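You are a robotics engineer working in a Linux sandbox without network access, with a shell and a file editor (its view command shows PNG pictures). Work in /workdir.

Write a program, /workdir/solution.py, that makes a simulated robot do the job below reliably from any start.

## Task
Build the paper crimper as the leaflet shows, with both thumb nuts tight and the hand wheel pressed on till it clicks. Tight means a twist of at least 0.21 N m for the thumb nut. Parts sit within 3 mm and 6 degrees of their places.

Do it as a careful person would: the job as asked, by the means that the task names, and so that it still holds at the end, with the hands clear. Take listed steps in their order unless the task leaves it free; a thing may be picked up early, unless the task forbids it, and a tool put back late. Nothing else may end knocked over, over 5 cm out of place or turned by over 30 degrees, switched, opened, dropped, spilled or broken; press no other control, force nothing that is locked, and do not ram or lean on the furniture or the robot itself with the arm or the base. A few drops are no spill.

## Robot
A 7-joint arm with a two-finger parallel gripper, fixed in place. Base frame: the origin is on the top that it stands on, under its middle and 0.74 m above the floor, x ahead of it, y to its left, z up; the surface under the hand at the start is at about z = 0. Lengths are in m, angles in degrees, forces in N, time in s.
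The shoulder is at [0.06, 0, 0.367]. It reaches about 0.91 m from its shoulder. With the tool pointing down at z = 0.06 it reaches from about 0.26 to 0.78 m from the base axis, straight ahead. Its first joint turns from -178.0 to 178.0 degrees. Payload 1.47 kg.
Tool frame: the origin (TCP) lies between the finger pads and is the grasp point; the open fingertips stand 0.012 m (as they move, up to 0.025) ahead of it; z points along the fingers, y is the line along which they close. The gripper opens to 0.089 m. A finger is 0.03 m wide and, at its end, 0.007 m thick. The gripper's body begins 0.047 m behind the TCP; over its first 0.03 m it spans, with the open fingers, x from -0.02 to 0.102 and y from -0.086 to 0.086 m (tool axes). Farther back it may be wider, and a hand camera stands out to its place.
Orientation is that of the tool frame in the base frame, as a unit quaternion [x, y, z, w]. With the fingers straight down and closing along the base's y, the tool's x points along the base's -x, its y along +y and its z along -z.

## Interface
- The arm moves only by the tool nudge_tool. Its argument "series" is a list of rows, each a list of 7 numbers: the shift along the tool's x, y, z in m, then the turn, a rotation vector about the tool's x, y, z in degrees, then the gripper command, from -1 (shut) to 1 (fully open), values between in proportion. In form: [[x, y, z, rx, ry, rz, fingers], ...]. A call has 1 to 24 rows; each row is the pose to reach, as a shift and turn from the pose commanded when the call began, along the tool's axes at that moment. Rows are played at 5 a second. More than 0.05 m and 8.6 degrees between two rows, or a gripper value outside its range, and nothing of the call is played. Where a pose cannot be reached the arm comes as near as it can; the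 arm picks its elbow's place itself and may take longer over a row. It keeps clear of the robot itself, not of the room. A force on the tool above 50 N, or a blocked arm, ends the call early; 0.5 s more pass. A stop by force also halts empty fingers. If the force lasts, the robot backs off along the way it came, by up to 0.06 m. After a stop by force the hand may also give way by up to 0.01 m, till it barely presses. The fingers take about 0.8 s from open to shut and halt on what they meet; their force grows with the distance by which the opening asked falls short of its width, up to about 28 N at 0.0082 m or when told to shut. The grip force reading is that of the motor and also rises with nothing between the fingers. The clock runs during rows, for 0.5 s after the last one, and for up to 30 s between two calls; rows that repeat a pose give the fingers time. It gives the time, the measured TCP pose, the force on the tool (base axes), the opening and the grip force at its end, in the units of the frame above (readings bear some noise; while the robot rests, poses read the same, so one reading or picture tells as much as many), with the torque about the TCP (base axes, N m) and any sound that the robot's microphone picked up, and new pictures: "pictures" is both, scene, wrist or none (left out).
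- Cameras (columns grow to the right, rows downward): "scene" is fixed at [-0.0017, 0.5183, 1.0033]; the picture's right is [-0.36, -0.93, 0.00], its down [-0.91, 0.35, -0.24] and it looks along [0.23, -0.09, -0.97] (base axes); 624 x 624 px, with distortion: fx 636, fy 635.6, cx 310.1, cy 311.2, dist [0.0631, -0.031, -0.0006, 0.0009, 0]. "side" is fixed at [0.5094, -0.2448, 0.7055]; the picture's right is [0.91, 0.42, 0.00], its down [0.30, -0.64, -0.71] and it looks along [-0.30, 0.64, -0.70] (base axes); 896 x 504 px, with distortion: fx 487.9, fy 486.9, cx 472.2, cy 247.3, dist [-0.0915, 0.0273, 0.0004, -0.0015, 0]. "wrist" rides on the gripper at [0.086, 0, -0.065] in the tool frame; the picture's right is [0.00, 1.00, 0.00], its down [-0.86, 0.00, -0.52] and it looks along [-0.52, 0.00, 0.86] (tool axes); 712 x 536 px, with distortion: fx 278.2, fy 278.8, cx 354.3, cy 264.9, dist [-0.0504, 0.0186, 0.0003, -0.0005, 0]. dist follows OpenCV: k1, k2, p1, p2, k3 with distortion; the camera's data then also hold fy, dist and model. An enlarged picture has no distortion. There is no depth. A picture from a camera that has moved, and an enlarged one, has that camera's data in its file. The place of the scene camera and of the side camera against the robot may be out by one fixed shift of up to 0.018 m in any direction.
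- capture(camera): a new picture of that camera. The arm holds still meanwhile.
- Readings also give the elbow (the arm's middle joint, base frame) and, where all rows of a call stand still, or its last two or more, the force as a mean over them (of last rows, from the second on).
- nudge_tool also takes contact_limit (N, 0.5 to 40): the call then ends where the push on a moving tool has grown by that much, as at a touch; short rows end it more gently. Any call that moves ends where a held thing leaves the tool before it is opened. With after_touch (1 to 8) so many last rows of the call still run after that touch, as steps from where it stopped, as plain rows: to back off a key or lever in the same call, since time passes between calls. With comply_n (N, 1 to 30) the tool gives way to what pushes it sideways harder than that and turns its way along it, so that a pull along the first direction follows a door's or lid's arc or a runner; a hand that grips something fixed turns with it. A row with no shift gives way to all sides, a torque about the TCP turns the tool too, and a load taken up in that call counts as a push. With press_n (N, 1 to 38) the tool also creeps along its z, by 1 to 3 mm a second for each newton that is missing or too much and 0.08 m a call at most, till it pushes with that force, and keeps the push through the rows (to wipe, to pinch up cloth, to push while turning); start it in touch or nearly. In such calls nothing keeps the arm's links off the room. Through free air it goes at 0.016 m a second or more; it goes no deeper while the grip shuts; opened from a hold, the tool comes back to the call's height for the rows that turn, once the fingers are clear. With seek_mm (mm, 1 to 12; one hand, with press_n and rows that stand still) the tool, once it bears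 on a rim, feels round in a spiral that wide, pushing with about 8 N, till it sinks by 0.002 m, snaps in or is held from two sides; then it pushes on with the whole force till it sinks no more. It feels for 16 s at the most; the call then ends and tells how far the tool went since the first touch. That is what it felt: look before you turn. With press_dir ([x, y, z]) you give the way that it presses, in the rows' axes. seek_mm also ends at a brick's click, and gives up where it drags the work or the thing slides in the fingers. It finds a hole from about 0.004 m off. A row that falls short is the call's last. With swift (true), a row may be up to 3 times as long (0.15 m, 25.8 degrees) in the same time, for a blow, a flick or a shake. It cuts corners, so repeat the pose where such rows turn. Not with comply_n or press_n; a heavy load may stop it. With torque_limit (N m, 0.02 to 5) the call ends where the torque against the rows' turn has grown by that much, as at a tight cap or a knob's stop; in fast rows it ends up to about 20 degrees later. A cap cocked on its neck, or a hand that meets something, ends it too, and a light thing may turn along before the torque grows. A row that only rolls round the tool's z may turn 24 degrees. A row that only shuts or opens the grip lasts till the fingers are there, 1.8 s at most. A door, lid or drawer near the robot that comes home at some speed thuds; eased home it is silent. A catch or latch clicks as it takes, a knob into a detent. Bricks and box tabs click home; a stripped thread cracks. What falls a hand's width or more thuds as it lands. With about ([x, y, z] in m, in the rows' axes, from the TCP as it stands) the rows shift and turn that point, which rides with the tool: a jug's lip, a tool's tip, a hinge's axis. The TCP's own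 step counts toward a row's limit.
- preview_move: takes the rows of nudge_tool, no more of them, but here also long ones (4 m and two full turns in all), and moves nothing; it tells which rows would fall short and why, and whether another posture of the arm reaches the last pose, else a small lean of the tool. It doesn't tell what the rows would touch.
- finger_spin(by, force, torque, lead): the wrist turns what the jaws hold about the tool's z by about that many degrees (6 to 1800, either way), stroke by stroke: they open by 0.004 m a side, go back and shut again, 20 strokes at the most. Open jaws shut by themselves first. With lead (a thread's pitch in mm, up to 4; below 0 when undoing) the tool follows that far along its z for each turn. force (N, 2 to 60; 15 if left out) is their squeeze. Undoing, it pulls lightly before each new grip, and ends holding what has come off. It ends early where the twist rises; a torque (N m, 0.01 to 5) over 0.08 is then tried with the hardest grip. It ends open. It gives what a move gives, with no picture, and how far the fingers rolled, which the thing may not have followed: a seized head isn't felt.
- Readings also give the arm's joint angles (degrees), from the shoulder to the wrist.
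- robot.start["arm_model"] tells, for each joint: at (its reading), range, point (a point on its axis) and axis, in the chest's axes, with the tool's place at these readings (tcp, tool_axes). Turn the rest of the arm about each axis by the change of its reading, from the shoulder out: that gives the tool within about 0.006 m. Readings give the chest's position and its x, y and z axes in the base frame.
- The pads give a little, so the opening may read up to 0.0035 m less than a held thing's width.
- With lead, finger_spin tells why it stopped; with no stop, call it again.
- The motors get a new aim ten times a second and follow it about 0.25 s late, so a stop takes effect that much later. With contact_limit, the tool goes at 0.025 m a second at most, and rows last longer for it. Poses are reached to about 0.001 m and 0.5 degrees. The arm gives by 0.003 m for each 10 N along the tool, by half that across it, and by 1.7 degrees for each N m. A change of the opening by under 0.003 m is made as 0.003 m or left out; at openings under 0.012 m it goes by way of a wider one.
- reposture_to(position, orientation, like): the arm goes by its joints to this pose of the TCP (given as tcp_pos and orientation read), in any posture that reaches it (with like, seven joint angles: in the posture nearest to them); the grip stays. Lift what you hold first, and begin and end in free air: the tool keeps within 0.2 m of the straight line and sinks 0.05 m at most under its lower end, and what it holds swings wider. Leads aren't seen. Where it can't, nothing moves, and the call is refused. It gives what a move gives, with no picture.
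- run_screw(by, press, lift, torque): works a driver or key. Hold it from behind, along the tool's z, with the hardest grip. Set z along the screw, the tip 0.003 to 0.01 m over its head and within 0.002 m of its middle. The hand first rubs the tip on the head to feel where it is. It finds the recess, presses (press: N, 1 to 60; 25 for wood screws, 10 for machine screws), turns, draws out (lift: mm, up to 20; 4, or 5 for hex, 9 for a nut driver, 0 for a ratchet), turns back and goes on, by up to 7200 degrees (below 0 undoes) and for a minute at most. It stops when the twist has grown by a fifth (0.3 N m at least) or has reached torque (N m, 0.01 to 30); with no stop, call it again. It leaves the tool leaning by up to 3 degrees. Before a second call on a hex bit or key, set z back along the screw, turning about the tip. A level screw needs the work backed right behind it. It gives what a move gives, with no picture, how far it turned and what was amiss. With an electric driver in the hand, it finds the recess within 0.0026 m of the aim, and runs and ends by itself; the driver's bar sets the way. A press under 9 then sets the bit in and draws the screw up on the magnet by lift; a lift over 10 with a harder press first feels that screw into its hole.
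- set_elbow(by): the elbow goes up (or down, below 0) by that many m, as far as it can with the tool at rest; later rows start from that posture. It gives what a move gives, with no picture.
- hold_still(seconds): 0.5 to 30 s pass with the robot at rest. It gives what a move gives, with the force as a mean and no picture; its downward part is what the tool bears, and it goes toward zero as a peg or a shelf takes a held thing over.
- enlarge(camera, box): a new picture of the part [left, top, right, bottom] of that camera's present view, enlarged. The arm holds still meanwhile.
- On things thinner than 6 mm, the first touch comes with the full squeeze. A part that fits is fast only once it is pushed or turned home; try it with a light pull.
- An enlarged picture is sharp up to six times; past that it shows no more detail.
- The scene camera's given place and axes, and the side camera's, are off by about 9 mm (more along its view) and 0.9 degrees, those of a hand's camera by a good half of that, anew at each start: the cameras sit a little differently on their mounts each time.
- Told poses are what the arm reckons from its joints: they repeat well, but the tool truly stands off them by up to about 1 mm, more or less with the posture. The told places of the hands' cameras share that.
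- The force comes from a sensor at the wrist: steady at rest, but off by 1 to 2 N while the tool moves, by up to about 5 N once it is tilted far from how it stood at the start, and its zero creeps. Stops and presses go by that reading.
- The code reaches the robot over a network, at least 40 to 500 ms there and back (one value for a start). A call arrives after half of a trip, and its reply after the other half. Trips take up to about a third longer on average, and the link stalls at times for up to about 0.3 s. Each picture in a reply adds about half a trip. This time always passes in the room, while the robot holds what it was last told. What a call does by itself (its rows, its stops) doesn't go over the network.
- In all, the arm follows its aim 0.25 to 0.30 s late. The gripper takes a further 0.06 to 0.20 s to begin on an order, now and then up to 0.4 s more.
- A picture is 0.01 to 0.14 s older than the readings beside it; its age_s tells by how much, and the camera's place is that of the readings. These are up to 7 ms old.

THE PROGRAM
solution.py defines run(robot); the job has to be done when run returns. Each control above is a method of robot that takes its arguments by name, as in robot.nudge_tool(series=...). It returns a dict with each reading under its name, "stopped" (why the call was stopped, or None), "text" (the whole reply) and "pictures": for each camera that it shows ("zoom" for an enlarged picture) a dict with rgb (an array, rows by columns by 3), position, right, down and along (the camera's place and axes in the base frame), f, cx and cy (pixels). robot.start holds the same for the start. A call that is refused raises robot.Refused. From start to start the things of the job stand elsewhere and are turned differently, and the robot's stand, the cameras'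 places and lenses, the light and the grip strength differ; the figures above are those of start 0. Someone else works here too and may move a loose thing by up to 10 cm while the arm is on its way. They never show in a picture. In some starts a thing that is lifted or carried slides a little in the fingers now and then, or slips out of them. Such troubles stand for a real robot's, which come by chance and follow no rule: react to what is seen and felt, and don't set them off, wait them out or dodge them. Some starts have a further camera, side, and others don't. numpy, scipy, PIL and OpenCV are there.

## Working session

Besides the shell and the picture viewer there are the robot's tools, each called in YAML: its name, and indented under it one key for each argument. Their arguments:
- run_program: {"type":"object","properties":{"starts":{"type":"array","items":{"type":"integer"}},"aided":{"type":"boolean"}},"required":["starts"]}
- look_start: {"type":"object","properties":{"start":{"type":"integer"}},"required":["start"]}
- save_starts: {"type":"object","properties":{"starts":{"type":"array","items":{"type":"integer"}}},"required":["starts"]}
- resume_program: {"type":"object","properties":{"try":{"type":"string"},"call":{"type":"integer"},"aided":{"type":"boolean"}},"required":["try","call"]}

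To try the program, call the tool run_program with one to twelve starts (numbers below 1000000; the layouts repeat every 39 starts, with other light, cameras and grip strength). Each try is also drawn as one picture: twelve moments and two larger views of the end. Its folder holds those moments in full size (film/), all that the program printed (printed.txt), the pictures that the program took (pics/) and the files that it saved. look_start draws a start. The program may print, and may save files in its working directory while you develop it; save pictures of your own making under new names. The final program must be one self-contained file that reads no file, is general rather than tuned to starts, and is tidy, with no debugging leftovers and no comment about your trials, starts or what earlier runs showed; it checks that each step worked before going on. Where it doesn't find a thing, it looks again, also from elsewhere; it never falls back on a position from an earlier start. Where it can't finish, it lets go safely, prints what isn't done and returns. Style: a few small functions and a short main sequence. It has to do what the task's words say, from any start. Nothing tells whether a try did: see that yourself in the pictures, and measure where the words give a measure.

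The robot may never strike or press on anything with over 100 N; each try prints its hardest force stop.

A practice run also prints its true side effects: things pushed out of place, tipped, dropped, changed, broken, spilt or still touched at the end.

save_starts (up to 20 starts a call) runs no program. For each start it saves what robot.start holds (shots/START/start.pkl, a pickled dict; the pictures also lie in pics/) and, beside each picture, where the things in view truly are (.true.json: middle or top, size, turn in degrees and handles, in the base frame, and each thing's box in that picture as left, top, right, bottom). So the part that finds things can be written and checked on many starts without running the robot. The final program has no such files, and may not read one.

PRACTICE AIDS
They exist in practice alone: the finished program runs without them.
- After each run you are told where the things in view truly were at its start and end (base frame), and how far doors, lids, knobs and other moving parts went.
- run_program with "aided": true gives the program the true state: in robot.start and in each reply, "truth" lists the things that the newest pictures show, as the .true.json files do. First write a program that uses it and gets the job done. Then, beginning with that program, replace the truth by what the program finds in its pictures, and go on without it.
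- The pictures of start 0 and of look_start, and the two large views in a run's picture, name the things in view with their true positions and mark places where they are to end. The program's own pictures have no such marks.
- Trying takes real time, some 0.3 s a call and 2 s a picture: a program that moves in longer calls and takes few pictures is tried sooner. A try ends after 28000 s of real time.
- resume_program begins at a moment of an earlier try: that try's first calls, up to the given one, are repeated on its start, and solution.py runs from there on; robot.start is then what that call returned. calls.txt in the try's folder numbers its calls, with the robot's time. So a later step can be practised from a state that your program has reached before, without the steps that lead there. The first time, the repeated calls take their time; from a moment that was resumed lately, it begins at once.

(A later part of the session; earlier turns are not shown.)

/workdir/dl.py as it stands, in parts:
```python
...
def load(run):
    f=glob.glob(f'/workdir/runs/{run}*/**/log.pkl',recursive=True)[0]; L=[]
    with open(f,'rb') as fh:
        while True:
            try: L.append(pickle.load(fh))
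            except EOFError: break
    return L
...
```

```bash
cd /workdir && cat src/30_vision.py src/35_search.py
```

```text
# ---------------------------------------------------------------- seeing

def camera_pose(picture):
    T = pose(picture['position'])
    T[:3, :3] = Rotation.from_matrix(np.c_[picture['right'], picture['down'], picture['along']]).as_matrix()
    return T


class Camera:
    """The wrist camera: its lens, its place on the tool as told, and as measured."""

    def __init__(self, picture, tool):
        self.f, self.centre = picture['f'], np.array([picture['cx'], picture['cy']])
        self.size = np.array(picture['rgb'].shape[1::-1])
        self.told = inv(tool) @ camera_pose(picture)
        self.mount = self.told.copy()

    def box_round(self, tool, points):
        """The part of the picture, in the picture's own shape, that holds the points."""
        q = apply(inv(tool @ self.mount), points)
        uv = (q[:, :2] / np.maximum(q[:, 2:], 0.02) * self.f + self.centre).clip(0, self.size)
        size = self.size * np.clip(np.max((np.ptp(uv, axis=0) + 24) / self.size), 1 / 6, 1)
        corner = ((uv.min(0) + uv.max(0) - size) / 2).clip(0, self.size - size)
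        return [int(v) for v in (*corner, *(corner + size))]


class View:
    """An undistorted picture, and where the tool stood when it was taken."""

    def __init__(self, camera, picture, tcp, opening):
        self.camera, self.rgb = camera, picture['rgb']
        self.f, self.centre = picture['f'], np.array([picture['cx'], picture['cy']])
        self.size = np.array(self.rgb.shape[1::-1])
        self.image = np.sqrt(self.rgb.astype(np.float32) + 4) * 16
        self.tool = camera_pose(picture) @ inv(camera.told)
        self.tool[:3, 3] = tcp
        self.hand = hand_shape(opening)

    @property
    def eye(self):
        return self.tool @ self.camera.mount

    def pixels(self, points):
        q = apply(inv(self.eye), points)
        return q[..., :2] / np.maximum(q[..., 2:], 1e-3) * self.f + self.centre

    def on_plane(self, pixel, height):
        """The point at that height that a pixel shows."""
        ray = self.eye[:3, :3] @ np.r_[(pixel - self.centre) / self.f, 1]
        return self.eye[:3, 3] + ray * (height - self.eye[2, 3]) / ray[2]

    def shows(self, points, others=()):
        """Which points lie in the picture, hidden neither by the hand nor by the other things."""
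        uv, eye = self.pixels(points), self.eye[:3, 3]
        seen = (uv > 4).all(1) & (uv < self.size - 4).all(1)
        nearer = points + unit(eye - points) * 0.8 * MM
        for shape, T in [(self.hand, self.tool)] + [(kind.shape, T) for kind, T in others]:
            seen[seen] = ~shape.blocks(apply(inv(T), eye), apply(inv(T), nearer[seen]))
        return seen

    def edges(self, kind, T, others=()):
        """The edge points of a part that show: places, pixels and normals in the picture."""
        points, dirs, _ = kind.shape.outline(apply(inv(T), self.eye[:3, 3]))
        points, dirs = apply(T, points), dirs @ T[:3, :3].T
        seen = self.shows(points, others)
        points, uv = points[seen], self.pixels(points[seen])
        along = unit(self.pixels(points + dirs[seen] * 0.1 * MM) - uv)
        return points, uv, along[:, ::-1] * [-1, 1]

    def contrast(self, uv, normals, reach):
        """How sharply the colour changes along each normal, pixel by pixel from -reach to reach."""
        steps = np.arange(-reach - 4, reach + 5)[None, :, None] * normals[:, None] + uv[:, None]
        strip = 0
        for aside in range(-3, 4):
            grid = (steps + aside * normals[:, None, ::-1] * [-1, 1]).astype(np.float32)
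            strip = strip + cv2.remap(self.image, grid, None, cv2.INTER_LINEAR, borderMode=cv2.BORDER_REPLICATE)
        return np.linalg.norm(gaussian_filter1d(strip / 7, 1.0, axis=1, order=1), axis=2)[:, 4:-4]


def nearest_edges(contrast):
    """Per row, how far from the middle the likeliest edge lies, and whether there is one."""
    reach = contrast.shape[1] // 2
    before, here, after = contrast[:, :-2], contrast[:, 1:-1], contrast[:, 2:]
    offsets = np.arange(1 - reach, reach) + 0.5 * (before - after) / np.minimum(before - 2 * here + after, -1e-6)
    peaks = (here > before) & (here >= after) & (here > 1.5)
    merit = peaks * np.minimum(here, 8) * np.exp(-0.5 * (offsets / (0.6 * reach)) ** 2)
    best = np.arange(len(merit)), merit.argmax(1)
    return offsets[best], merit[best] > 0


def edge_rows(views, kind, T, axes, others, reach):
    """For all edge points: how far they move (pixels for each mm or degree of the part),
    and the contrast along their normals."""
    slopes, contrasts = [np.zeros((0, 6))], [np.zeros((0, 2 * reach + 1))]
    for view in views:
        points, uv, normals = view.edges(kind, T, others)
        if len(points):
            q = apply(inv(view.eye), points)
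            push = np.c_[normals, -dot(normals, q[:, :2]) / q[:, 2]] * view.f / q[:, 2:] @ view.eye[:3, :3].T @ axes
            lever = (points - apply(T, kind.middle)) @ axes
            slopes.append(np.c_[push * MM, np.radians(np.cross(lever, push))])
            contrasts.append(view.contrast(uv, normals, reach))
    return np.vstack(slopes), np.vstack(contrasts)


def shifted(kind, T, step, axes):
    """A pose after a step (mm, degrees) along and about the axes, through the part's middle."""
    pivot = pose(apply(T, kind.middle))
    pivot[:3, :3] = axes
    return pivot @ pose(step[:3] * MM, step[3:]) @ inv(pivot) @ T


def best_step(slopes, contrast, spread):
    """The step, within about twice the spread, that lays the most edge points on edges."""
    reach, rng = contrast.shape[1] // 2, np.random.default_rng(0)
    pick = rng.permutation(len(slopes))[:400]
    merit = contrast[pick] / (contrast[pick] + 4)
    merit -= gaussian_filter1d(merit, 6, axis=1)
    steps = np.zeros((1, 6))
    for scale, blur in ((1, 2.5), (0.4, 2), (0.2, 1.2), (0.1, 0.7)):
        tried = steps[rng.integers(len(steps), size=2500)] + rng.normal(size=(2500, 6)) * spread * scale
        steps = np.vstack([steps, tried])
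        columns = np.rint(steps @ slopes[pick].T + reach).astype(int).clip(0, 2 * reach)
        score = gaussian_filter1d(merit, blur, axis=1)[np.arange(len(pick)), columns].mean(1)
        steps = steps[np.argsort(0.001 * np.sum((steps / spread) ** 2, 1) - score)[:25]]
    return steps[0]


def fit(views, kind, T, spread, others=(), axes=np.eye(3)):
    """Refine a part's pose, known to the spread (mm, degrees), till its edges lie on those in the views.
    Gives the pose and the share of its edge points that were found."""
    spread, total, share = np.asarray(spread, float), np.zeros(6), 0.0
    for reach in (48, 8, 5, 4, 4):
        slopes, contrast = edge_rows(views, kind, T, axes, others, reach)
        if len(slopes) < 20:
            return T, 0.0
        if reach > 8:
            step = best_step(slopes, contrast, spread)
        else:
            offsets, found = nearest_edges(contrast)
            step, scale = np.zeros(6), reach / 4
            for _ in range(8):
                weighted = slopes.T * found / (1 + ((offsets - slopes @ step) / scale) ** 2) ** 2 / (10 * scale ** 2)
                step = np.linalg.solve(weighted @ slopes + np.diag(spread ** -2),
                                       weighted @ offsets - total / spread ** 2)
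            share = np.mean(found & (np.abs(offsets - slopes @ step) < 1.5))
        T, total = shifted(kind, T, step, axes), total + step
    return T, share


def calibrate(camera, sightings):
    """Set the camera's place on the tool so that the frame, as fitted in several views, stands in one place,
    level on the bench. Gives that place and the worst disagreement."""
    seen = [(view.tool, inv(view.eye) @ T) for view, T in sightings]

    def solution(x):
        return camera.told @ pose(x[:3] * MM, x[3:6]), pose(x[6:9] * MM, x[9:]) @ pose(turn=Z * yaw)

    def misses(x):
        mount, frame = solution(x)
        gaps = [pose(-FRAME.middle) @ inv(frame) @ tool @ mount @ T @ pose(FRAME.middle) for tool, T in seen]
        return np.concatenate([np.r_[gap[:3, 3] / (0.3 * MM), turn_of(gap) / 0.1] for gap in gaps]
                              + [x[:3] / 10, x[3:6] / 0.6, x[8:9] / 1.5, x[9:11] / 0.1])

    first = sightings[0][1]
    yaw = yaw_of(first)
    best = least_squares(misses, np.r_[np.zeros(6), first[:2, 3] / MM, np.zeros(4)], loss='soft_l1')
    camera.mount, frame = solution(best.x)
    return frame, np.abs(best.fun).max()


def ramp(x, zero, one):
    return np.clip((x - zero) / (one - zero), 0, 1)


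def likeness(rgb, colour):
    """How much each pixel looks like the colour, from 0 to 1."""
    hue, saturation, value = cv2.split(cv2.cvtColor(cv2.blur(rgb, (2, 2)).astype(np.float32) + 4, cv2.COLOR_RGB2HSV))
    grey, shade = ramp(saturation, 0.32, 0.2), np.log(value)
    if colour in ('white', 'black'):
        return grey * (ramp(shade, 4.3, 5.5) if colour == 'white' else ramp(shade, 5.0, 3.6))
    if colour == 'steel':
        return grey * ramp(cv2.blur(np.abs(shade - cv2.blur(shade, (7, 7))), (5, 5)), 0.01, 0.1)
    middle, width, least = {'teal': (190, 24, 0.12), 'pink': (347, 30, 0.2), 'brass': (46, 22, 0.42)}[colour]
    return ramp(np.abs(wrap(hue - middle)), width, 0.6 * width) * ramp(saturation, least, least + 0.12)


def blobs(view, kind, rest, count):
    """The poses, at rest on the bench, where a patch of a part's colour and size stands out most."""
    cell, floor = 2 * MM, 4 * MM
    size = np.abs(rest[:3, :3]) @ kind.body
    height = floor + min(size[2] / 2, 18 * MM)
    origin = view.on_plane(view.size / 2, height)
    grid = origin + np.dstack([*np.mgrid[-240:241, -240:241] * cell, np.zeros((481, 481))])
    plan = cv2.remap(likeness(view.rgb, kind.colour), view.pixels(grid).astype(np.float32), None, cv2.INTER_LINEAR,
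                     borderValue=np.nan)
    known = np.isfinite(plan).astype(np.float32)
    plan, margin = np.nan_to_num(plan), 8 * MM
    radius = int((np.linalg.norm(size[:2]) / 2 + margin) / cell)
    around = np.dstack([*np.mgrid[-radius:radius + 1, -radius:radius + 1] * cell, np.zeros((2 * radius + 1,) * 2)])
    yaws, scores = np.arange(0, 180, 10), []
    for yaw in yaws:
        beyond = (np.abs(apply(pose(turn=-Z * yaw), around)) - size / 2).max(2)
        inside, outside = (np.float32(mask / mask.sum()) for mask in (beyond < 0, (beyond > cell) & (beyond < margin)))
        scores.append(cv2.filter2D(plan, -1, inside - outside) * ramp(cv2.filter2D(known, -1, outside), 0.6, 0.9))
    best, poses = np.max(scores, 0), []
    while len(poses) < count and best.max() > 0.08:
        i, j = np.unravel_index(best.argmax(), best.shape)
        at = np.r_[grid[i, j, :2], floor + size[2] / 2]
        poses.append((best[i, j], pose(at, Z * yaws[np.argmax([s[i, j] for s in scores])]) @ rest @ pose(-kind.middle)))
        best[np.linalg.norm(grid - grid[i, j], axis=2) < 0.8 * size[:2].min() + margin] = 0
    return poses
```

```bash
cd /workdir && cat src/40_arm.py dev.py x1.py x3.py dv.py t_det.py
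```

```text
# ---------------------------------------------------------------- moving

FULL_OPENING = 0.0887
CLEAR = 0.24  # a height of the TCP at which hand and load pass over everything on the bench
SHOULDER = np.array([0.06, 0, 0])


def facing_down(at, heading, pitch=0):
    """A tool pose with the fingers down and the camera towards the heading, raised by the pitch."""
    return pose(at, Z * heading) @ pose(turn=X * 180) @ pose(turn=Y * pitch)


def bearing(point):
    return np.degrees(np.arctan2(point[1], point[0] - SHOULDER[0]))


def to_polar(T):
    """Radius, height, bearing, roll and lean of a tool pose. Mixing these keeps the wrist inside its range."""
    at, around = T[:3, 3], bearing(T[:3, 3])
    T = pose(turn=-Z * around) @ T
    lean = unit(np.cross(T[:3, 2], Z)) * np.degrees(np.arccos(np.clip(-T[2, 2], -1, 1)))
    return np.r_[np.linalg.norm((at - SHOULDER)[:2]), at[2], around, yaw_of(pose(turn=-lean) @ T), lean[:2]]


def from_polar(radius, height, around, roll, *lean):
    return pose(SHOULDER, Z * around) @ pose([radius, 0, height], [*lean, 0]) @ facing_down([0, 0, 0], roll)


def way_through(*poses):
    """Poses, close enough for one row each, on the way through the given ones."""
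    way = []
    for a, b in zip(map(to_polar, poses), map(to_polar, poses[1:])):
        d = b - a
        length = np.linalg.norm([d[0], d[1], np.radians(d[2]) * max(a[0], b[0])])
        count = int(max(length / 0.04, (abs(d[2] + d[3]) + 0.5 * abs(d[2]) + np.linalg.norm(d[4:])) / 8)) + 1
        way += [from_polar(*(a + d * (i + 1) / count)) for i in range(count)]
    return way


def raised(T, by):
    return pose(Z * by) @ T


class Arm:
    def __init__(self, robot):
        self.robot, self.now, self.asked = robot, robot.start, FULL_OPENING
        self.camera = Camera(robot.start['pictures']['wrist'], self.tool)

    @property
    def tool(self):
        T = pose(self.now['tcp_pos'])
        T[:3, :3] = Rotation.from_quat(self.now['orientation']).as_matrix()
        return T

    @property
    def opening(self):
        return self.now['opening']

    def rows(self, start, poses):
        steps = [inv(start) @ T for T in poses]
        fingers = float(np.clip(2 * self.asked / FULL_OPENING - 1, -1, 1))
        return [[*step[:3, 3].tolist(), *turn_of(step).tolist(), fingers] for step in steps]

    def play(self, poses, **options):
        """Go through the poses. Tells whether nothing stopped the arm."""
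        start = self.tool
        for i in range(0, len(poses), 24):
            self.now = self.robot.nudge_tool(series=self.rows(start, poses[i:i + 24]), **options)
            if self.now['stopped']:
                return False
            start = poses[i:i + 24][-1]
        return True

    def move(self, *poses, **options):
        """Go through the poses and come to rest."""
        return self.play(way_through(self.tool, *poses) + [poses[-1]] * 2, **options)

    def route(self, goal):
        """Up, across and down to the goal."""
        return [raised(T, max(0, CLEAR - T[2, 3])) for T in (self.tool, goal)] + [goal]

    def travel(self, goal):
        return self.move(*self.route(goal))

    def reaches(self, *poses):
        way = way_through(self.tool, *self.route(poses[0]), *poses[1:])
        sparse = way[::-(len(way) // 24 + 1)][::-1]
        return 'fall short' not in self.robot.preview_move(series=self.rows(self.tool, sparse))['text']

    def rest(self):
        self.now = self.robot.hold_still(seconds=0.5)

    def set_fingers(self, opening):
        self.asked = opening
        self.play([self.tool] * 4)

    def view(self, points):
        """An enlarged wrist picture of the points."""
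        picture = self.robot.enlarge(camera='wrist', box=self.camera.box_round(self.tool, points))['pictures']['zoom']
        return View(self.camera, picture, self.now['tcp_pos'], self.opening)


# ================================================================ dev only
import pickle, time as _time, os
from PIL import Image
np.set_printoptions(precision=2, suppress=True, linewidth=200)
class Logged:
    def __init__(s,robot):
        s._r=robot; s.start=robot.start; s.Refused=robot.Refused; s.n=0; s.truth={}
        s.write(robot.start,'start',{})
    def write(s,r,name,kw):
        e={k:v for k,v in r.items() if k!='pictures'}
        e['call']=name; e['n']=s.n; e['args']=kw
        e['pictures']={c:{k:(v if k!='rgb' else cv2.imencode('.png',v)[1]) for k,v in p.items()} for c,p in (r.get('pictures') or {}).items()}
        with open('log.pkl','ab') as fh: pickle.dump(e,fh)
    def __getattr__(s,name):
        f=getattr(s._r,name)
        def call(**kw):
            r=f(**kw); s.n+=1; DEV['n']=s.n
            s.write(r,name,kw)
            if r.get('stopped'): print(f'   [{s.n}] {name} STOP',r['stopped'][:110],r.get('contact_force'),r.get('ft_torque'))
            t=r.get('text','')
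            for l in t.split('\n'):
                if 'sound' in l or 'heard' in l or 'click' in l or 'thud' in l: print(f'   [{s.n}] SOUND',l)
            return r
        return call
DEV={'n':0,'k':0}
_fit=fit
def fit(views,kind,T,spread,others=(),axes=np.eye(3)):
    T2,share=_fit(views,kind,T,spread,others,axes)
    DEV['k']+=1
    d=np.r_[(apply(T2,kind.middle)-apply(T,kind.middle))@axes*1000,turn_of(T2@inv(T))@axes]
    print(f"   [{DEV['n']}] fit{DEV['k']} {kind.name} share {share:.2f} moved {d} at {T2[:3,3]*1000} yaw {yaw_of(T2):.1f}")
    v=views[-1]; im=v.rgb.copy()
    _,uv,n=v.edges(kind,T2,others)
    if len(uv):
        off,found=nearest_edges(v.contrast(uv,n,4))
        for a,o,g in zip(uv,off,found): cv2.circle(im,tuple((a*16).astype(int)),14,(255,255,0) if g and abs(o)<1.5 else (255,0,0),-1,cv2.LINE_AA,4)
    Image.fromarray(im).save(f"fit{DEV['k']:03d}.jpg",quality=85)
    return T2,share

def gripping(tip, heading, width, pitch=0):
    return facing_down(np.array(tip) * MM, heading, pitch) @ pose(-Z * fingertip(width * MM))

def truth_pose(arm, kind, near=None):
    r=arm.robot.capture(camera='wrist')
    c=[t for t in r['truth'] if t['name']==kind.name] if isinstance(r['truth'],list) else [t for t in r['truth']['things'] if t['name']==kind.name]
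    if near is not None: c.sort(key=lambda t:np.linalg.norm(np.array(t['centre'][:2])-near[:2]))
    return c[0]

def run(robot):
    robot=Logged(robot); arm=Arm(robot)
    th=robot.start['truth']; th=th if isinstance(th,list) else th['things']
    f=[t for t in th if t['name']==FRAME.name][0]
    F=pose([*f['centre'][:2],0],Z*f['yaw']); S=[]
    for roll,pitch in ((-120,15),(-40,-10),(40,20),(120,0)):
        T=facing_down(apply(F,Z*.09),bearing(F[:3,3])+roll,pitch)
        T=T@pose([0.0,0,-0.15])
        print('reach',arm.reaches(T)); arm.travel(T)
        v=arm.view(apply(F,FRAME.corners)); S.append((v,fit([v],FRAME,F,[10,10,10,.5,.5,2])[0]))
    F,w=calibrate(arm.camera,S); m=inv(arm.camera.told)@arm.camera.mount
    print('frame',F[:3,3]*1000,turn_of(F),w,m[:3,3]*1000,turn_of(m))
    placed=[]
    def put(kind,start,G,width,place,entry,bias=0):
        nonlocal F
        P=start
        arm.asked=(width+17)*MM
        arm.travel(raised(P@G,0.08))
        v=arm.view(apply(P,kind.corners)+0); P,s=fit([v],kind,P,[3,3,.5,.1,.1,3])
        arm.move(raised(P@G,0.03)); ok=arm.move(P@G,contact_limit=5)
        arm.set_fingers(0); held=inv(arm.tool)@P
        print('grip',arm.opening,arm.now['grip_force'],arm.now['contact_force'],'held',(G@held)[:3,3]*1000,turn_of(G@held))
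        arm.move(raised(arm.tool,0.03))
        print('weight',arm.now['contact_force'])
        arm.travel(raised(F@place@inv(held),entry*MM+0.006))
        for k in range(5):
            v=arm.view(apply(F@place,Z*entry*MM)+np.array([[.05,.05,0],[-.05,-.05,0],[.05,-.05,0],[-.05,.05,0]]))
            others=[(k_,F@p) for k_,p in placed]
            H,s=fit([v],kind,v.tool@held,[1,.5,1,.5,2,.5],[(FRAME,F)]+others,v.tool[:3,:3]); held=inv(v.tool)@H
            F,s=fit([v],FRAME,F,[1,1,.2,.05,.05,.5],[(kind,H)]+others)
            e=inv(F@place)@H; print('hover err',e[:3,3]*1000,turn_of(e))
            goal=F@place@inv(held)
            arm.move(raised(goal,entry*MM+0.002)); e=inv(F@place)@arm.tool@held; print('entry err',e[:3,3]*1000,turn_of(e))
            arm.move(raised(goal,-0.002),contact_limit=6)
            e=inv(F@place)@arm.tool@held; print('end err',e[:3,3]*1000,turn_of(e),arm.now['contact_force'],arm.now['ft_torque'])
            if e[2,3]<0.002: break
            arm.move(raised(arm.tool,entry*MM+.006-e[2,3]))
        arm.set_fingers((width+8)*MM); arm.move(raised(arm.tool,0.11))
        v=arm.view(apply(F@place,kind.corners*1.5))
        F,s=fit([v],FRAME,F,[1,1,.2,.05,.05,.5],[(kind,F@place)]+others)
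        H,s=fit([v],kind,F@place,[1,1,1,1,1,1],[(FRAME,F)]+others); e=inv(F@place)@H; print('result',e[:3,3]*1000,turn_of(e))
        placed.append((kind,place)); print('=====',DEV['n'])
    def at(x,y,z,yaw=-90): return pose([x,y,z],Z*yaw)
    for end,p in ((1,(.27,.51)),(-1,(.2,.63))):
        put(SADDLE,at(*p,.004),gripping((0,6*end,7),90*end,19),19,pose([.08*end,0,.036]),72)
    put(DRIVE,at(.201,.095,.022)@pose(turn=-X*20),gripping((0,0,-7),180,36,12),36,pose([0,0,.052]),61)
    for end,p in ((1,(.27,.57)),(-1,(.27,.69))):
        put(SPACER,at(*p,.004),gripping((0,0,24),90*end,19),19,pose([.08*end,0,.052]),56)

def run(robot):
    robot=Logged(robot); arm=Arm(robot)
    bs=[-25,5,35,65,95]
    for b in (bs if bearing(arm.tool[:3,3])<35 else bs[::-1]):
        T=pose(SHOULDER,Z*b)@facing_down([0.42,-0.07,0.33],90,15)
        arm.travel(T)
        robot.enlarge(camera='wrist',box=[110,0,602,370])
import glob,time,json,sys
for f in sorted(glob.glob('/workdir/src/[1-4]*.py')): exec(open(f).read())
from dl import *
from PIL import Image
KINDS={k.name:k for k in (FRAME,SADDLE,SPACER,KEEPER,DRIVE,TOP,TABLE,BRIDGE,NUT,WHEEL)}
def toolpose(e):
    T=pose(e['tcp_pos']); T[:3,:3]=Rotation.from_quat(e['orientation']).as_matrix(); return T
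def loadrun(run):
    L=load(run); cam=Camera(pic(L[0]['pictures']['wrist']),toolpose(L[0])); views=[]; last=None; things={}
    for e in L:
        if 'tcp_pos' in e: last=e
        th=e.get('truth') or []; th=th if isinstance(th,list) else th['things']
        for t in th:
            if t['name'] in KINDS: things[(t['name'],*t['centre'])]=t
        if 'zoom' in e['pictures']:
            v=View(cam,pic(e['pictures']['zoom']),last['tcp_pos'],last['opening']); v.n=e['n']; views.append(v)
    return L,cam,views,list(things.values())
def tpose(t):
    k=KINDS[t['name']]; yaw=t['yaw']+(90 if k in (DRIVE,TOP,WHEEL) else 0)
    return k,pose(t['centre'],Z*yaw)@pose(-(k.corners.mean(0))+(Z*.001 if k is FRAME else 0))
exec(open('dv.py').read())
mounts=pickle.load(open('mounts.pkl','rb')); out={}; t0=time.time(); n=0
for s in (47,70,41,44,45,49,53,54,61,69,73,77):
    L,cam,views,things=loadrun(f'013_start{s}'); cam.mount=mounts[s]
    for v in views:
        for k in KINDS.values():
            ts=[tpose(t)[1] for t in things if t['name']==k.name]
            vis=[T for T in ts if v.shows(apply(T,k.corners)).all()]
            if not vis: continue
            B=blobs(v,k,np.eye(4),12); n+=1
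            for T in vis:
                d=[np.linalg.norm((apply(b,k.middle)-apply(T,k.middle))[:2]) for _,b in B]+[1]
                i=int(np.argmin(d))
                out.setdefault(k.name,[]).append((i,d[i]*1000,abs(wrap(yaw_of(B[i][1])-yaw_of(T),180)),B[i][0],s,v.n) if d[i]<.03 else (99,0,0,0,s,v.n))
print((time.time()-t0)/n)
for n,r in out.items():
    a=np.array(r); print(n,len(r),'rank',np.bincount(a[:,0].astype(int).clip(0,12)),'d',np.percentile(a[:,1],[50,90,100]).round(1),'yaw',np.percentile(a[:,2],[50,90,100]).round(0),'score',np.percentile(a[:,3],[0,10,50]).round(2),a[a[:,0]>5][:,[0,4,5]].astype(int).tolist())
```

View /workdir/start0/pics/000_scene.png

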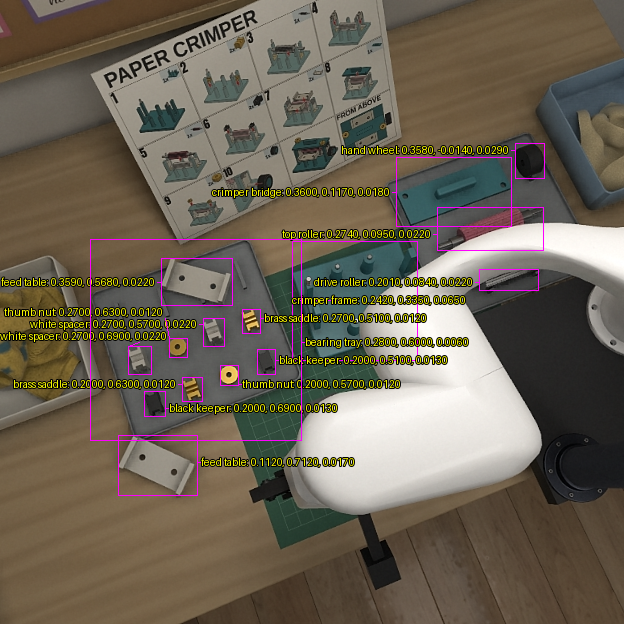

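```bash
cd /workdir && ls runs | tail -20; ls runs/013_start47 runs/013_start47/pics; cat dl.py mont.py; head -c 3000 tab.txt; nproc; free -g
```

```text
005_start0
006_start0
007_start0
008_start0
009_start0
010_start0
011_start0
012_start0
013_start41
013_start44
013_start45
013_start47
013_start49
013_start53
013_start54
013_start61
013_start69
013_start70
013_start73
013_start77
runs/013_start47:
calls.txt
film
film.png
log.pkl
pics
printed.txt
solution.py

runs/013_start47/pics:
000_scene.json
000_scene.png
000_side.json
000_side.png
000_wrist.json
000_wrist.png
004_zoom.json
004_zoom.png
006_zoom.json
006_zoom.png
009_zoom.json
009_zoom.png
011_zoom.json
011_zoom.png
014_zoom.json
014_zoom.png
import pickle,cv2,numpy as np,glob
np.set_printoptions(precision=4,suppress=True,linewidth=200)
def load(run):
    f=glob.glob(f'/workdir/runs/{run}*/**/log.pkl',recursive=True)[0]; L=[]
    with open(f,'rb') as fh:
        while True:
            try: L.append(pickle.load(fh))
            except EOFError: break
    return L
def pic(p):
    p=dict(p); p['rgb']=cv2.imdecode(p['rgb'],1); return p
import sys
from PIL import Image, ImageDraw
out=sys.argv[1]; cols=int(sys.argv[2]); w=int(sys.argv[3]); fs=sys.argv[4:]
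ims=[Image.open(f).convert('RGB') for f in fs]
h=int(w*ims[0].height/ims[0].width)
W=Image.new('RGB',(cols*w,h*((len(ims)+cols-1)//cols)))
for i,m in enumerate(ims):
    s=min(w/m.width,h/m.height); m=m.resize((int(m.width*s),int(m.height*s)),Image.LANCZOS)
    ImageDraw.Draw(m).text((3,3),fs[i].split('/')[-1],fill=(255,255,0))
    W.paste(m,(i%cols*w,i//cols*h))
W.save(out)
== bearing tray
0 [([0.28, 0.6, 0.006], -90.0, 0)] {(0.27, 0.25, 0.012)}
1 [([0.28, 0.6, 0.006], -90.0, 0)] {(0.27, 0.25, 0.012)}
2 [([0.279, 0.597, 0.006], -90.0, 0)] {(0.27, 0.25, 0.012)}
3 [] set()
4 [([0.28, 0.6, 0.006], -90.0, 0)] {(0.27, 0.25, 0.012)}
5 [] set()
6 [] set()
7 [] set()
8 [] set()
9 [([0.278, 0.601, 0.006], -90.0, 0)] {(0.27, 0.25, 0.012)}
10 [([0.28, 0.6, 0.006], -90.0, 0)] {(0.27, 0.25, 0.012)}
11 [([0.28, 0.55, 0.006], -90.0, 0)] {(0.27, 0.25, 0.012)}
12 [] set()
13 [] set()
14 [([0.28, 0.5, 0.006], -90.0, 0)] {(0.27, 0.25, 0.012)}
15 [] set()
16 [([0.28, 0.5, 0.006], -90.0, 0)] {(0.27, 0.25, 0.012)}
17 [] set()
18 [] set()
19 [] set()
20 [] set()
21 [([0.28, 0.55, 0.006], -90.0, 0)] {(0.27, 0.25, 0.012)}
22 [] set()
23 [([0.28, 0.6, 0.006], -90.0, 0)] {(0.27, 0.25, 0.012)}
24 [] set()
25 [] set()
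26 [] set()
27 [([0.291, 0.598, 0.006], -93.0, 0)] {(0.27, 0.25, 0.012)}
28 [([0.28, 0.5, 0.006], -90.0, 0)] {(0.27, 0.25, 0.012)}
29 [([0.28, 0.6, 0.006], -90.0, 0)] {(0.27, 0.25, 0.012)}
30 [] set()
31 [([0.622, 0.226, 0.006], -135.0, 0)] {(0.27, 0.25, 0.012)}
32 [([0.29, 0.504, 0.006], -91.0, 0)] {(0.27, 0.25, 0.012)}
33 [([0.28, 0.5, 0.006], -90.0, 0)] {(0.27, 0.25, 0.012)}
34 [] set()
35 [([0.28, 0.55, 0.006], -90.0, 0)] {(0.27, 0.25, 0.012)}
36 [] set()
37 [] set()
38 [([0.28, 0.6, 0.006], -90.0, 0)] {(0.27, 0.25, 0.012)}
39 [([0.28, 0.6, 0.006], -90.0, 0)] {(0.27, 0.25, 0.012)}
== black keeper
0 [([0.2, 0.51, 0.013], -90.0, 0), ([0.2, 0.69, 0.013], -90.0, 0)] {(0.019, 0.032, 0.019)}
1 [([0.2, 0.51, 0.013], -90.0, 0), ([0.2, 0.69, 0.013], -90.0, 0)] {(0.019, 0.032, 0.019)}
2 [([0.199, 0.508, 0.013], -90.0, 0), ([0.2, 0.688, 0.013], -90.0, 0)] {(0.019, 0.032, 0.019)}
3 [([0.2, 0.46, 0.013], -90.0, 0), ([0.2, 0.64, 0.013], -90.0, 0)] {(0.019, 0.032, 0.019)}
4 [([0.2, 0.51, 0.013], -90.0, 0), ([0.2, 0.69, 0.013], -90.0, 0)] {(0.019, 0.032, 0.019)}
5 [([0.2, 0.41, 0.013], -90.0, 0), ([0.2, 0.59, 0.013], -90.0, 0)] {(0.019, 0.032, 0.019)}
6 [([0.211, 0.415, 0.013], -90.0, 0), ([0.21, 0.595, 0.013], -90.0, 0)] {(0.019, 0.032, 0.019)}
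7 [([0.197, 0.504, 0.013], -89.0, 0), ([0.193, 0.684, 0.013], -89.0, 0)] {(0.019, 0.032, 0.019)}
8 [([0.502, 0.219, 0.013], -135.0, 0), ([0.629, 0.346, 0.013], -135.0, 0)] {(0.019, 0.032, 0.019)}
9 [([0.198, 0.511, 0.013], -90.0, 0), ([0.198, 0.691, 0.013], -90.0, 0)] {(0.019, 0.032, 0.019)}
10 [([0.2, 0.51, 0.013], -90.0, 0), ([0.2, 0.69, 0.013], -90.0, 0)] {(0.019, 0.032, 0.019)}
11 [([0.2, 0.46, 0.013], -90.0, 0), ([0.2, 0.64, 0.013], -90.0, 0)] {(0.019, 0.032, 0.019)}
12 [([0.2, 0.51, 0.013], -90.0, 0), ([0.2, 0.69, 0.013], -90.0, 0)] {(0.019, 0.032, 0.019)}
13 [([0.197, 0.507, 0.013], -88.0, 0), ([0.191, 0.686, 0.013], -88.0, 0)] {(0.019, 0.032, 0.019)}
14 [([0.2, 0.41, 0.013], -90.0, 0), ([0.2, 0.59, 0.013], -90.0, 0)] {(0.019, 0.032, 0.019)}
15 [([0.2, 0.51, 0.013], -90.0, 0), ([0.2, 0.69, 0.013], -90.0, 0)] {(0.019, 0.032, 0.019)}
16 [([0.2, 0.41, 0.013], -90.0, 0), ([0.2, 0.59, 0.013], -90.0,2
               total        used        free      shared  buff/cache   available
Mem:               3           0           3           0           0           3
Swap:              0           0           0
```

```bash
cd /workdir && python3 mont.py /tmp/m.png 3 600 runs/013_start47/pics/0{04,09,14}_zoom.png runs/013_start70/pics/*_zoom.png runs/013_start41/pics/*_zoom.png | head; ls runs/013_start70/pics
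```

```text
000_scene.json
000_scene.png
000_side.json
000_side.png
000_wrist.json
000_wrist.png
004_zoom.json
004_zoom.png
007_zoom.json
007_zoom.png
009_zoom.json
009_zoom.png
012_zoom.json
012_zoom.png
014_zoom.json
014_zoom.png
```

View /tmp/m.png

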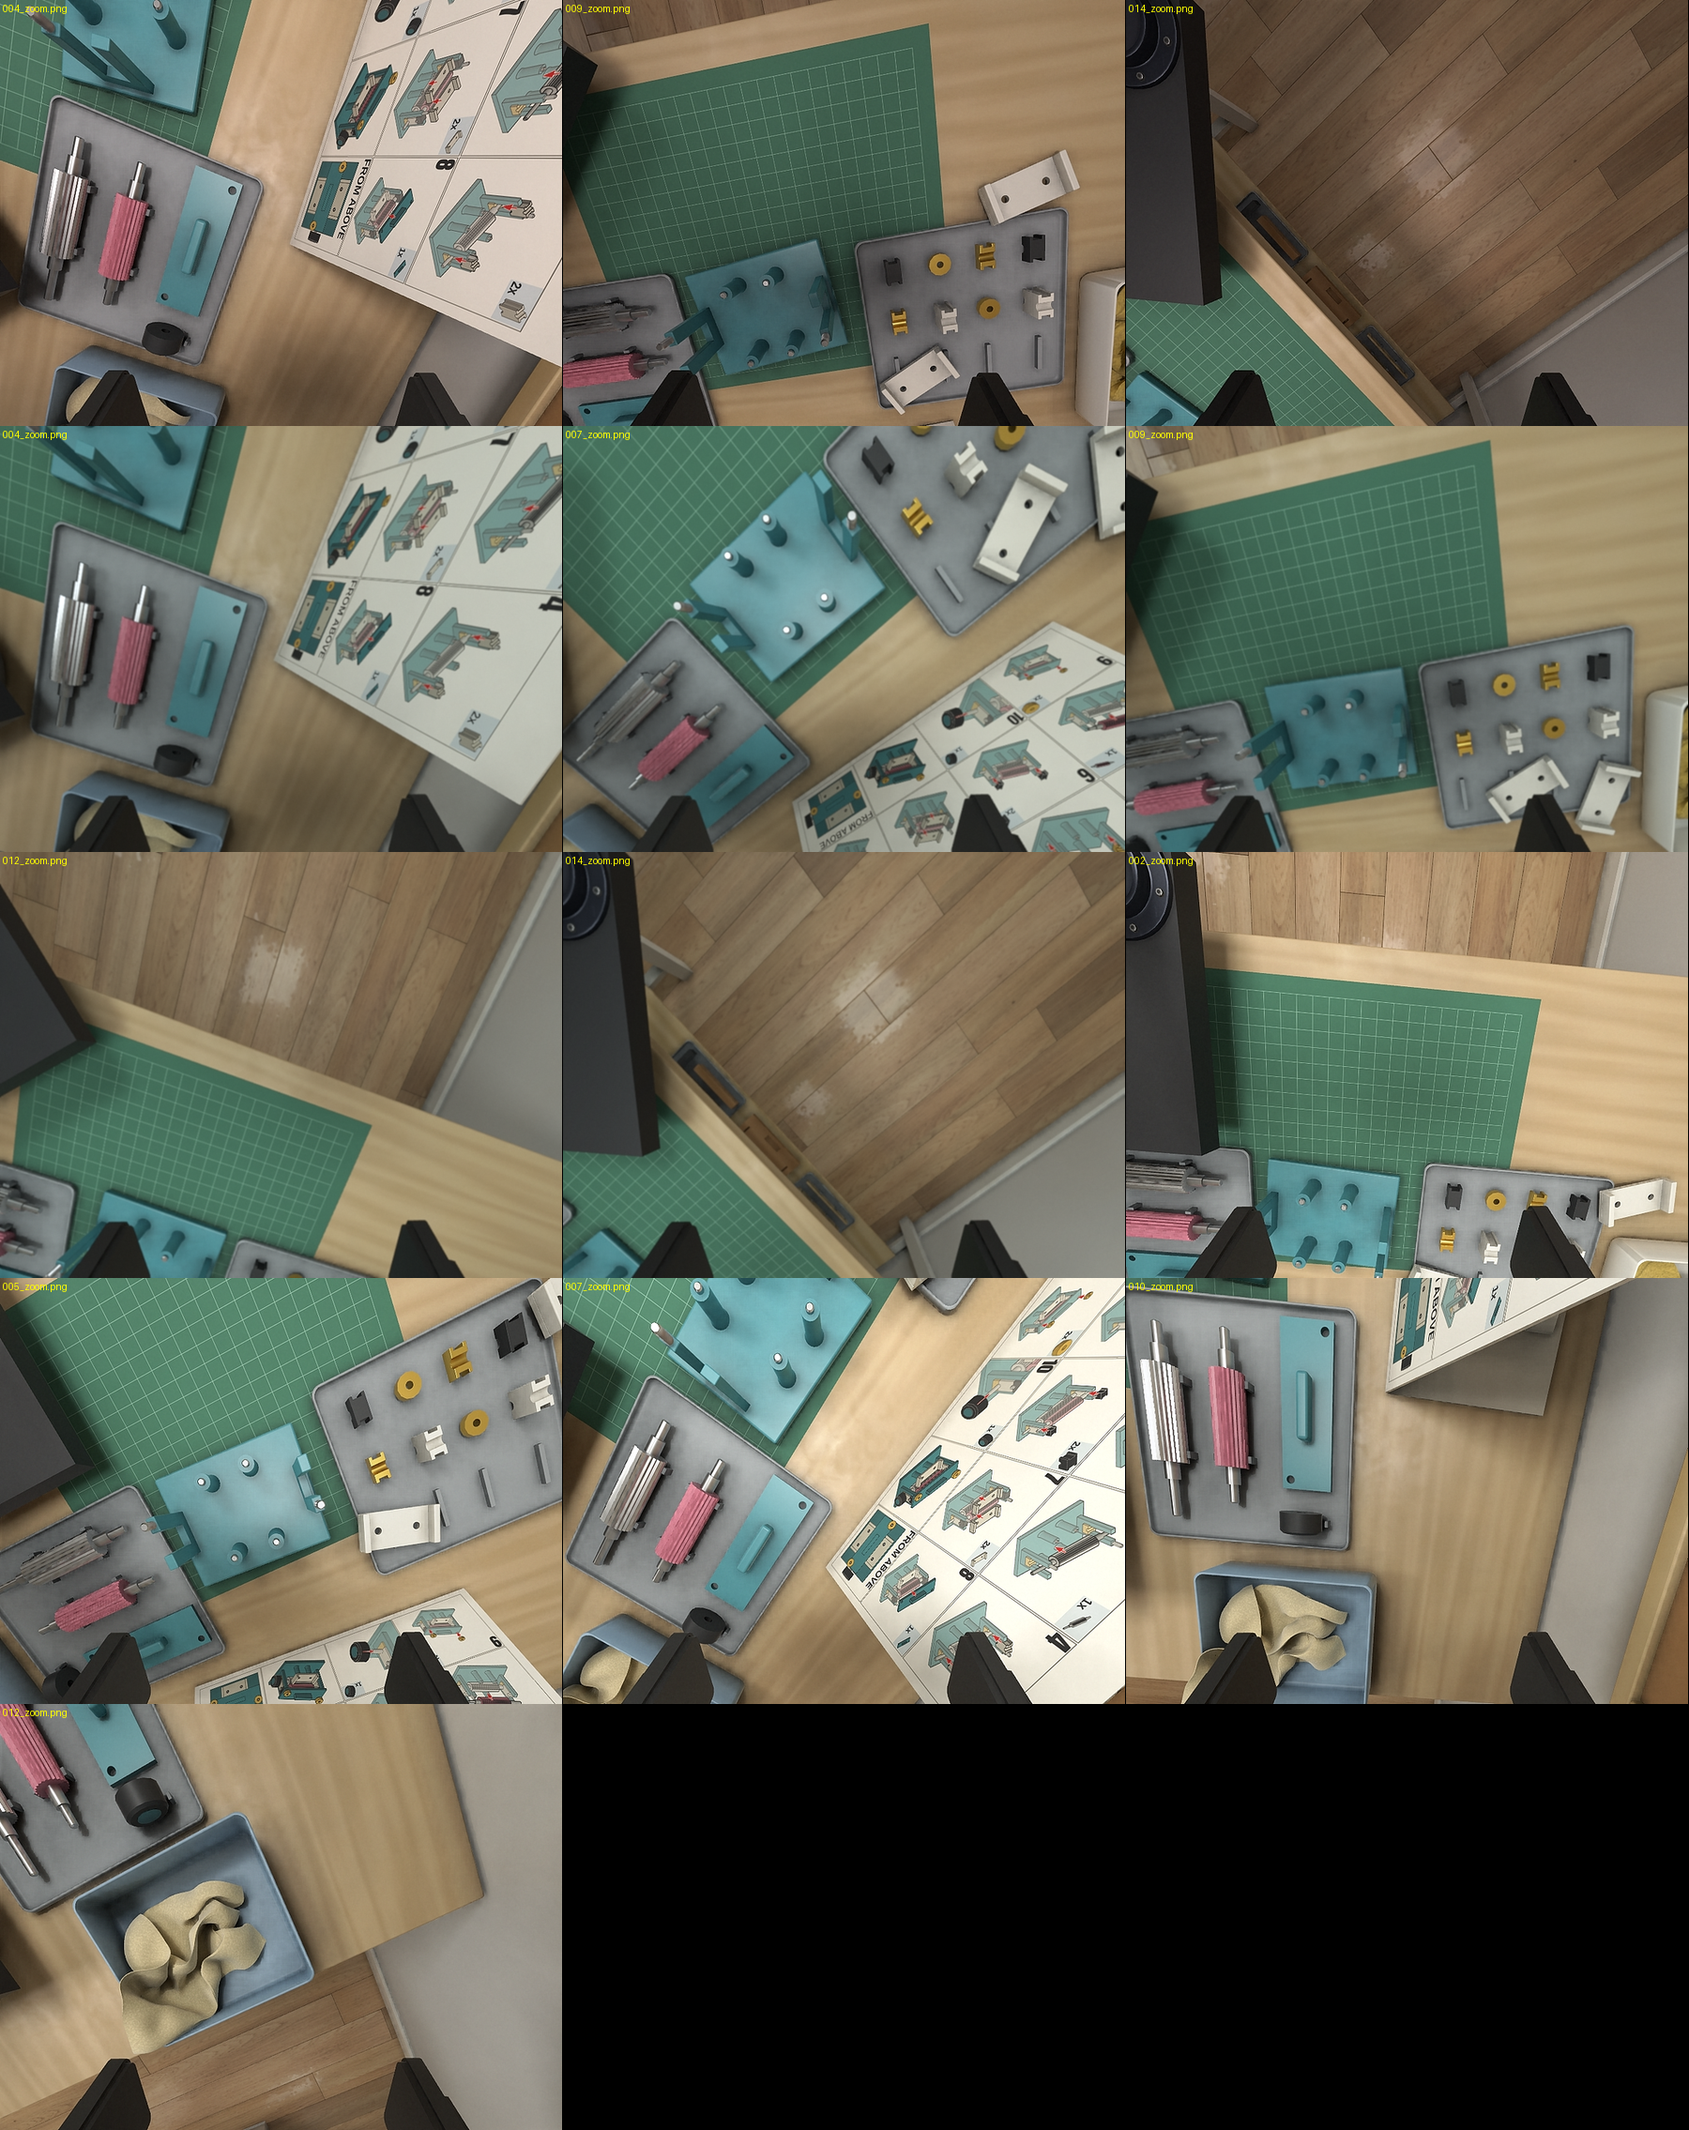

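```bash
cd /workdir && python3 - <<'E'
exec(open('dv.py').read())
L=load('011_start0')
print(L[0].keys())
for j in L[0]['arm_model']['joints'] if 'joints' in L[0]['arm_model'] else L[0]['arm_model'].items(): print(j)
print({k:v for k,v in L[0]['arm_model'].items() if k!='joints'})
seen=set()
import re
for r in ('011_start0','012_start0','013_start47'):
  for e in load(r):
    t=re.sub(r'-?[\d.]+','#',e.get('text',''))[:200]
    if t not in seen: seen.add(t); print(e['call'],[k for k in e if k not in('pictures','args','truth')] if len(seen)<3 else '',repr(e.get('text','')[:520]))
print(L[0]['truth'] if isinstance(L[0]['truth'],list) else L[0]['truth'].keys())
E
```

```text
dict_keys(['stopped', 'text', 'clock', 'tcp_pos', 'orientation', 'contact_force', 'ft_torque', 'opening', 'grip_force', 'joint angles', 'elbow', 'chest position', 'chest axes', 'truth', 'arm_model', 'call', 'n', 'args', 'pictures'])
('at', [90.83, 3.03, 4.69, 114.71, -0.25, 62.32, -84.34])
('range', [[-175.0, 175.0], [-116.0, 118.0], [-175.0, 175.0], [-3.0, 181.0], [-175.0, 175.0], [-95.0, 178.0], [-175.0, 175.0]])
('point', [[0.06, 0.0, 0.0], [0.06, 0.0, 0.0], [0.0598, 0.0155, 0.2926], [0.0547, 0.0677, 0.2899], [0.0217, 0.4053, 0.1991], [0.0217, 0.4053, 0.1991], [0.0143, 0.4808, 0.1021]])
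('axis', [[0.0, 0.0, 1.0], [-0.9999, -0.0145, 0.0], [-0.0008, 0.0528, 0.9986], [-0.9954, -0.0961, 0.0043], [-0.087, 0.8809, -0.4652], [-0.9952, -0.0981, 0.0004], [-0.0004, -0.0008, -1.0]])
('slides', [False, False, False, False, False, False, False])
('tcp', [0.0142, 0.4807, -0.0477])
('tool_axes', [[-1.0, 0.0006, 0.0004], [0.0006, 1.0, -0.0008], [-0.0004, -0.0008, -1.0]])
{'at': [90.83, 3.03, 4.69, 114.71, -0.25, 62.32, -84.34], 'range': [[-175.0, 175.0], [-116.0, 118.0], [-175.0, 175.0], [-3.0, 181.0], [-175.0, 175.0], [-95.0, 178.0], [-175.0, 175.0]], 'point': [[0.06, 0.0, 0.0], [0.06, 0.0, 0.0], [0.0598, 0.0155, 0.2926], [0.0547, 0.0677, 0.2899], [0.0217, 0.4053, 0.1991], [0.0217, 0.4053, 0.1991], [0.0143, 0.4808, 0.1021]], 'axis': [[0.0, 0.0, 1.0], [-0.9999, -0.0145, 0.0], [-0.0008, 0.0528, 0.9986], [-0.9954, -0.0961, 0.0043], [-0.087, 0.8809, -0.4652], [-0.9952, -0.0981, 0.0004], [-0.0004, -0.0008, -1.0]], 'slides': [False, False, False, False, False, False, False], 'tcp': [0.0142, 0.4807, -0.0477], 'tool_axes': [[-1.0, 0.0006, 0.0004], [0.0006, 1.0, -0.0008], [-0.0004, -0.0008, -1.0]]}
start ['stopped', 'text', 'clock', 'tcp_pos', 'orientation', 'contact_force', 'ft_torque', 'opening', 'grip_force', 'joint angles', 'elbow', 'chest position', 'chest axes', 'arm_model', 'call', 'n'] 'clock: 0.0\ntcp_pos: [0.0144, 0.4806, 0.3192]\norientation: [0.001, 1.0, 0.0, 0.0]\ncontact_force: [0.0, 0.0, 0.0]\nft_torque: [0.0, 0.0, 0.0]\nopening: 0.0887\ngrip_force: 0.0\njoint angles: [90.8, 3.0, 4.7, 114.7, -0.3, 62.3, -84.3]\nelbow: [0.055, 0.068, 0.6569]\nchest position: [-0.0003, 0.0001, 0.3668]\nchest axes: [[1.0, -0.0004, 0.0], [0.0004, 1.0, 0.0], [0.0, 0.0, 1.0]]'
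preview_move ['stopped', 'text', 'would fall short', 'call', 'n'] 'would fall short: row 14, 15, 16, 17 (row 14: joint 7 at its end (1 is at the shoulder); short by 0.002 m and 45.0 degrees; another posture of the arm reaches the last pose)'
nudge_tool  "clock: 5.7\ntcp_pos: [0.1654, 0.4148, 0.2656]\norientation: [0.983, 0.162, 0.045, 0.075]\ncontact_force: [0.1, 0.1, 0.1]\nft_torque: [-0.02, 0.02, 0.0]\nopening: 0.0887\ngrip_force: 0.1\njoint angles: [79.8, 1.0, -0.4, 125.5, -9.0, 60.1, 65.6]\nelbow: [0.0712, 0.0568, 0.659]\njoints allow a turn about the tool's z of: [110.0, -240.0]\nchest position: [-0.0003, 0.0001, 0.3668]\nchest axes: [[1.0, 0.0, 0.0], [0.0, 1.0, 0.0], [0.0, 0.0, 1.0]]"
nudge_tool  "clock: 9.2\ntcp_pos: [0.2215, 0.368, 0.2349]\norientation: [0.865, -0.484, 0.115, 0.064]\ncontact_force: [0.5, 0.0, -0.1]\nmean force: [0.5, 0.15, -0.15]\nft_torque: [-0.01, 0.07, -0.02]\nopening: 0.0887\ngrip_force: 0.0\njoint angles: [74.4, 1.6, -2.4, 130.2, -13.3, 58.9, 138.4]\nelbow: [0.0779, 0.0581, 0.6579]\njoints allow a turn about the tool's z of: [30.0, -310.0]\nchest position: [-0.0003, 0.0001, 0.3668]\nchest axes: [[1.0, 0.0, 0.0], [0.0, 1.0, 0.0], [0.0, 0.0, 1.0]]"
enlarge  '1.38 times; it has an f, cx and cy of its own'
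preview_move  'every row is in reach'
nudge_tool  "clock: 169.4\ntcp_pos: [0.2705, 0.6834, 0.2424]\norientation: [0.024, 1.0, 0.003, 0.002]\ncontact_force: [-0.2, -0.2, 0.2]\nft_torque: [0.04, -0.05, 0.0]\nopening: 0.036\ngrip_force: 0.1\njoint angles: [73.8, 69.7, -4.6, 21.7, 4.2, 88.2, -105.2]\nelbow: [0.1462, 0.2801, 0.4201]\nout of reach, approached as far as the arm can: row 2 (row 2: the arm is stretched; short by 0.008 m and 3.0 degrees)\njoints allow a turn about the tool's z of: [280.0, -70.0]\nchest position: [-0.0003, 0.0001, 0.3668]\nchest axes: [[1.0, 0.0, 0.0], ["Traceback (most recent call last):
  File "<stdin>", line 9, in <module>
  File "/workdir/dl.py", line 4, in load
    f=glob.glob(f'/workdir/runs/{run}*/**/log.pkl',recursive=True)[0]; L=[]
      ~~~~~~~~~~~~~~~~~~~~~~~~~~~~~~~~~~~~~~~~~~~~~~~~~~~~~~~~~~~~^^^
IndexError: list index out of range
```

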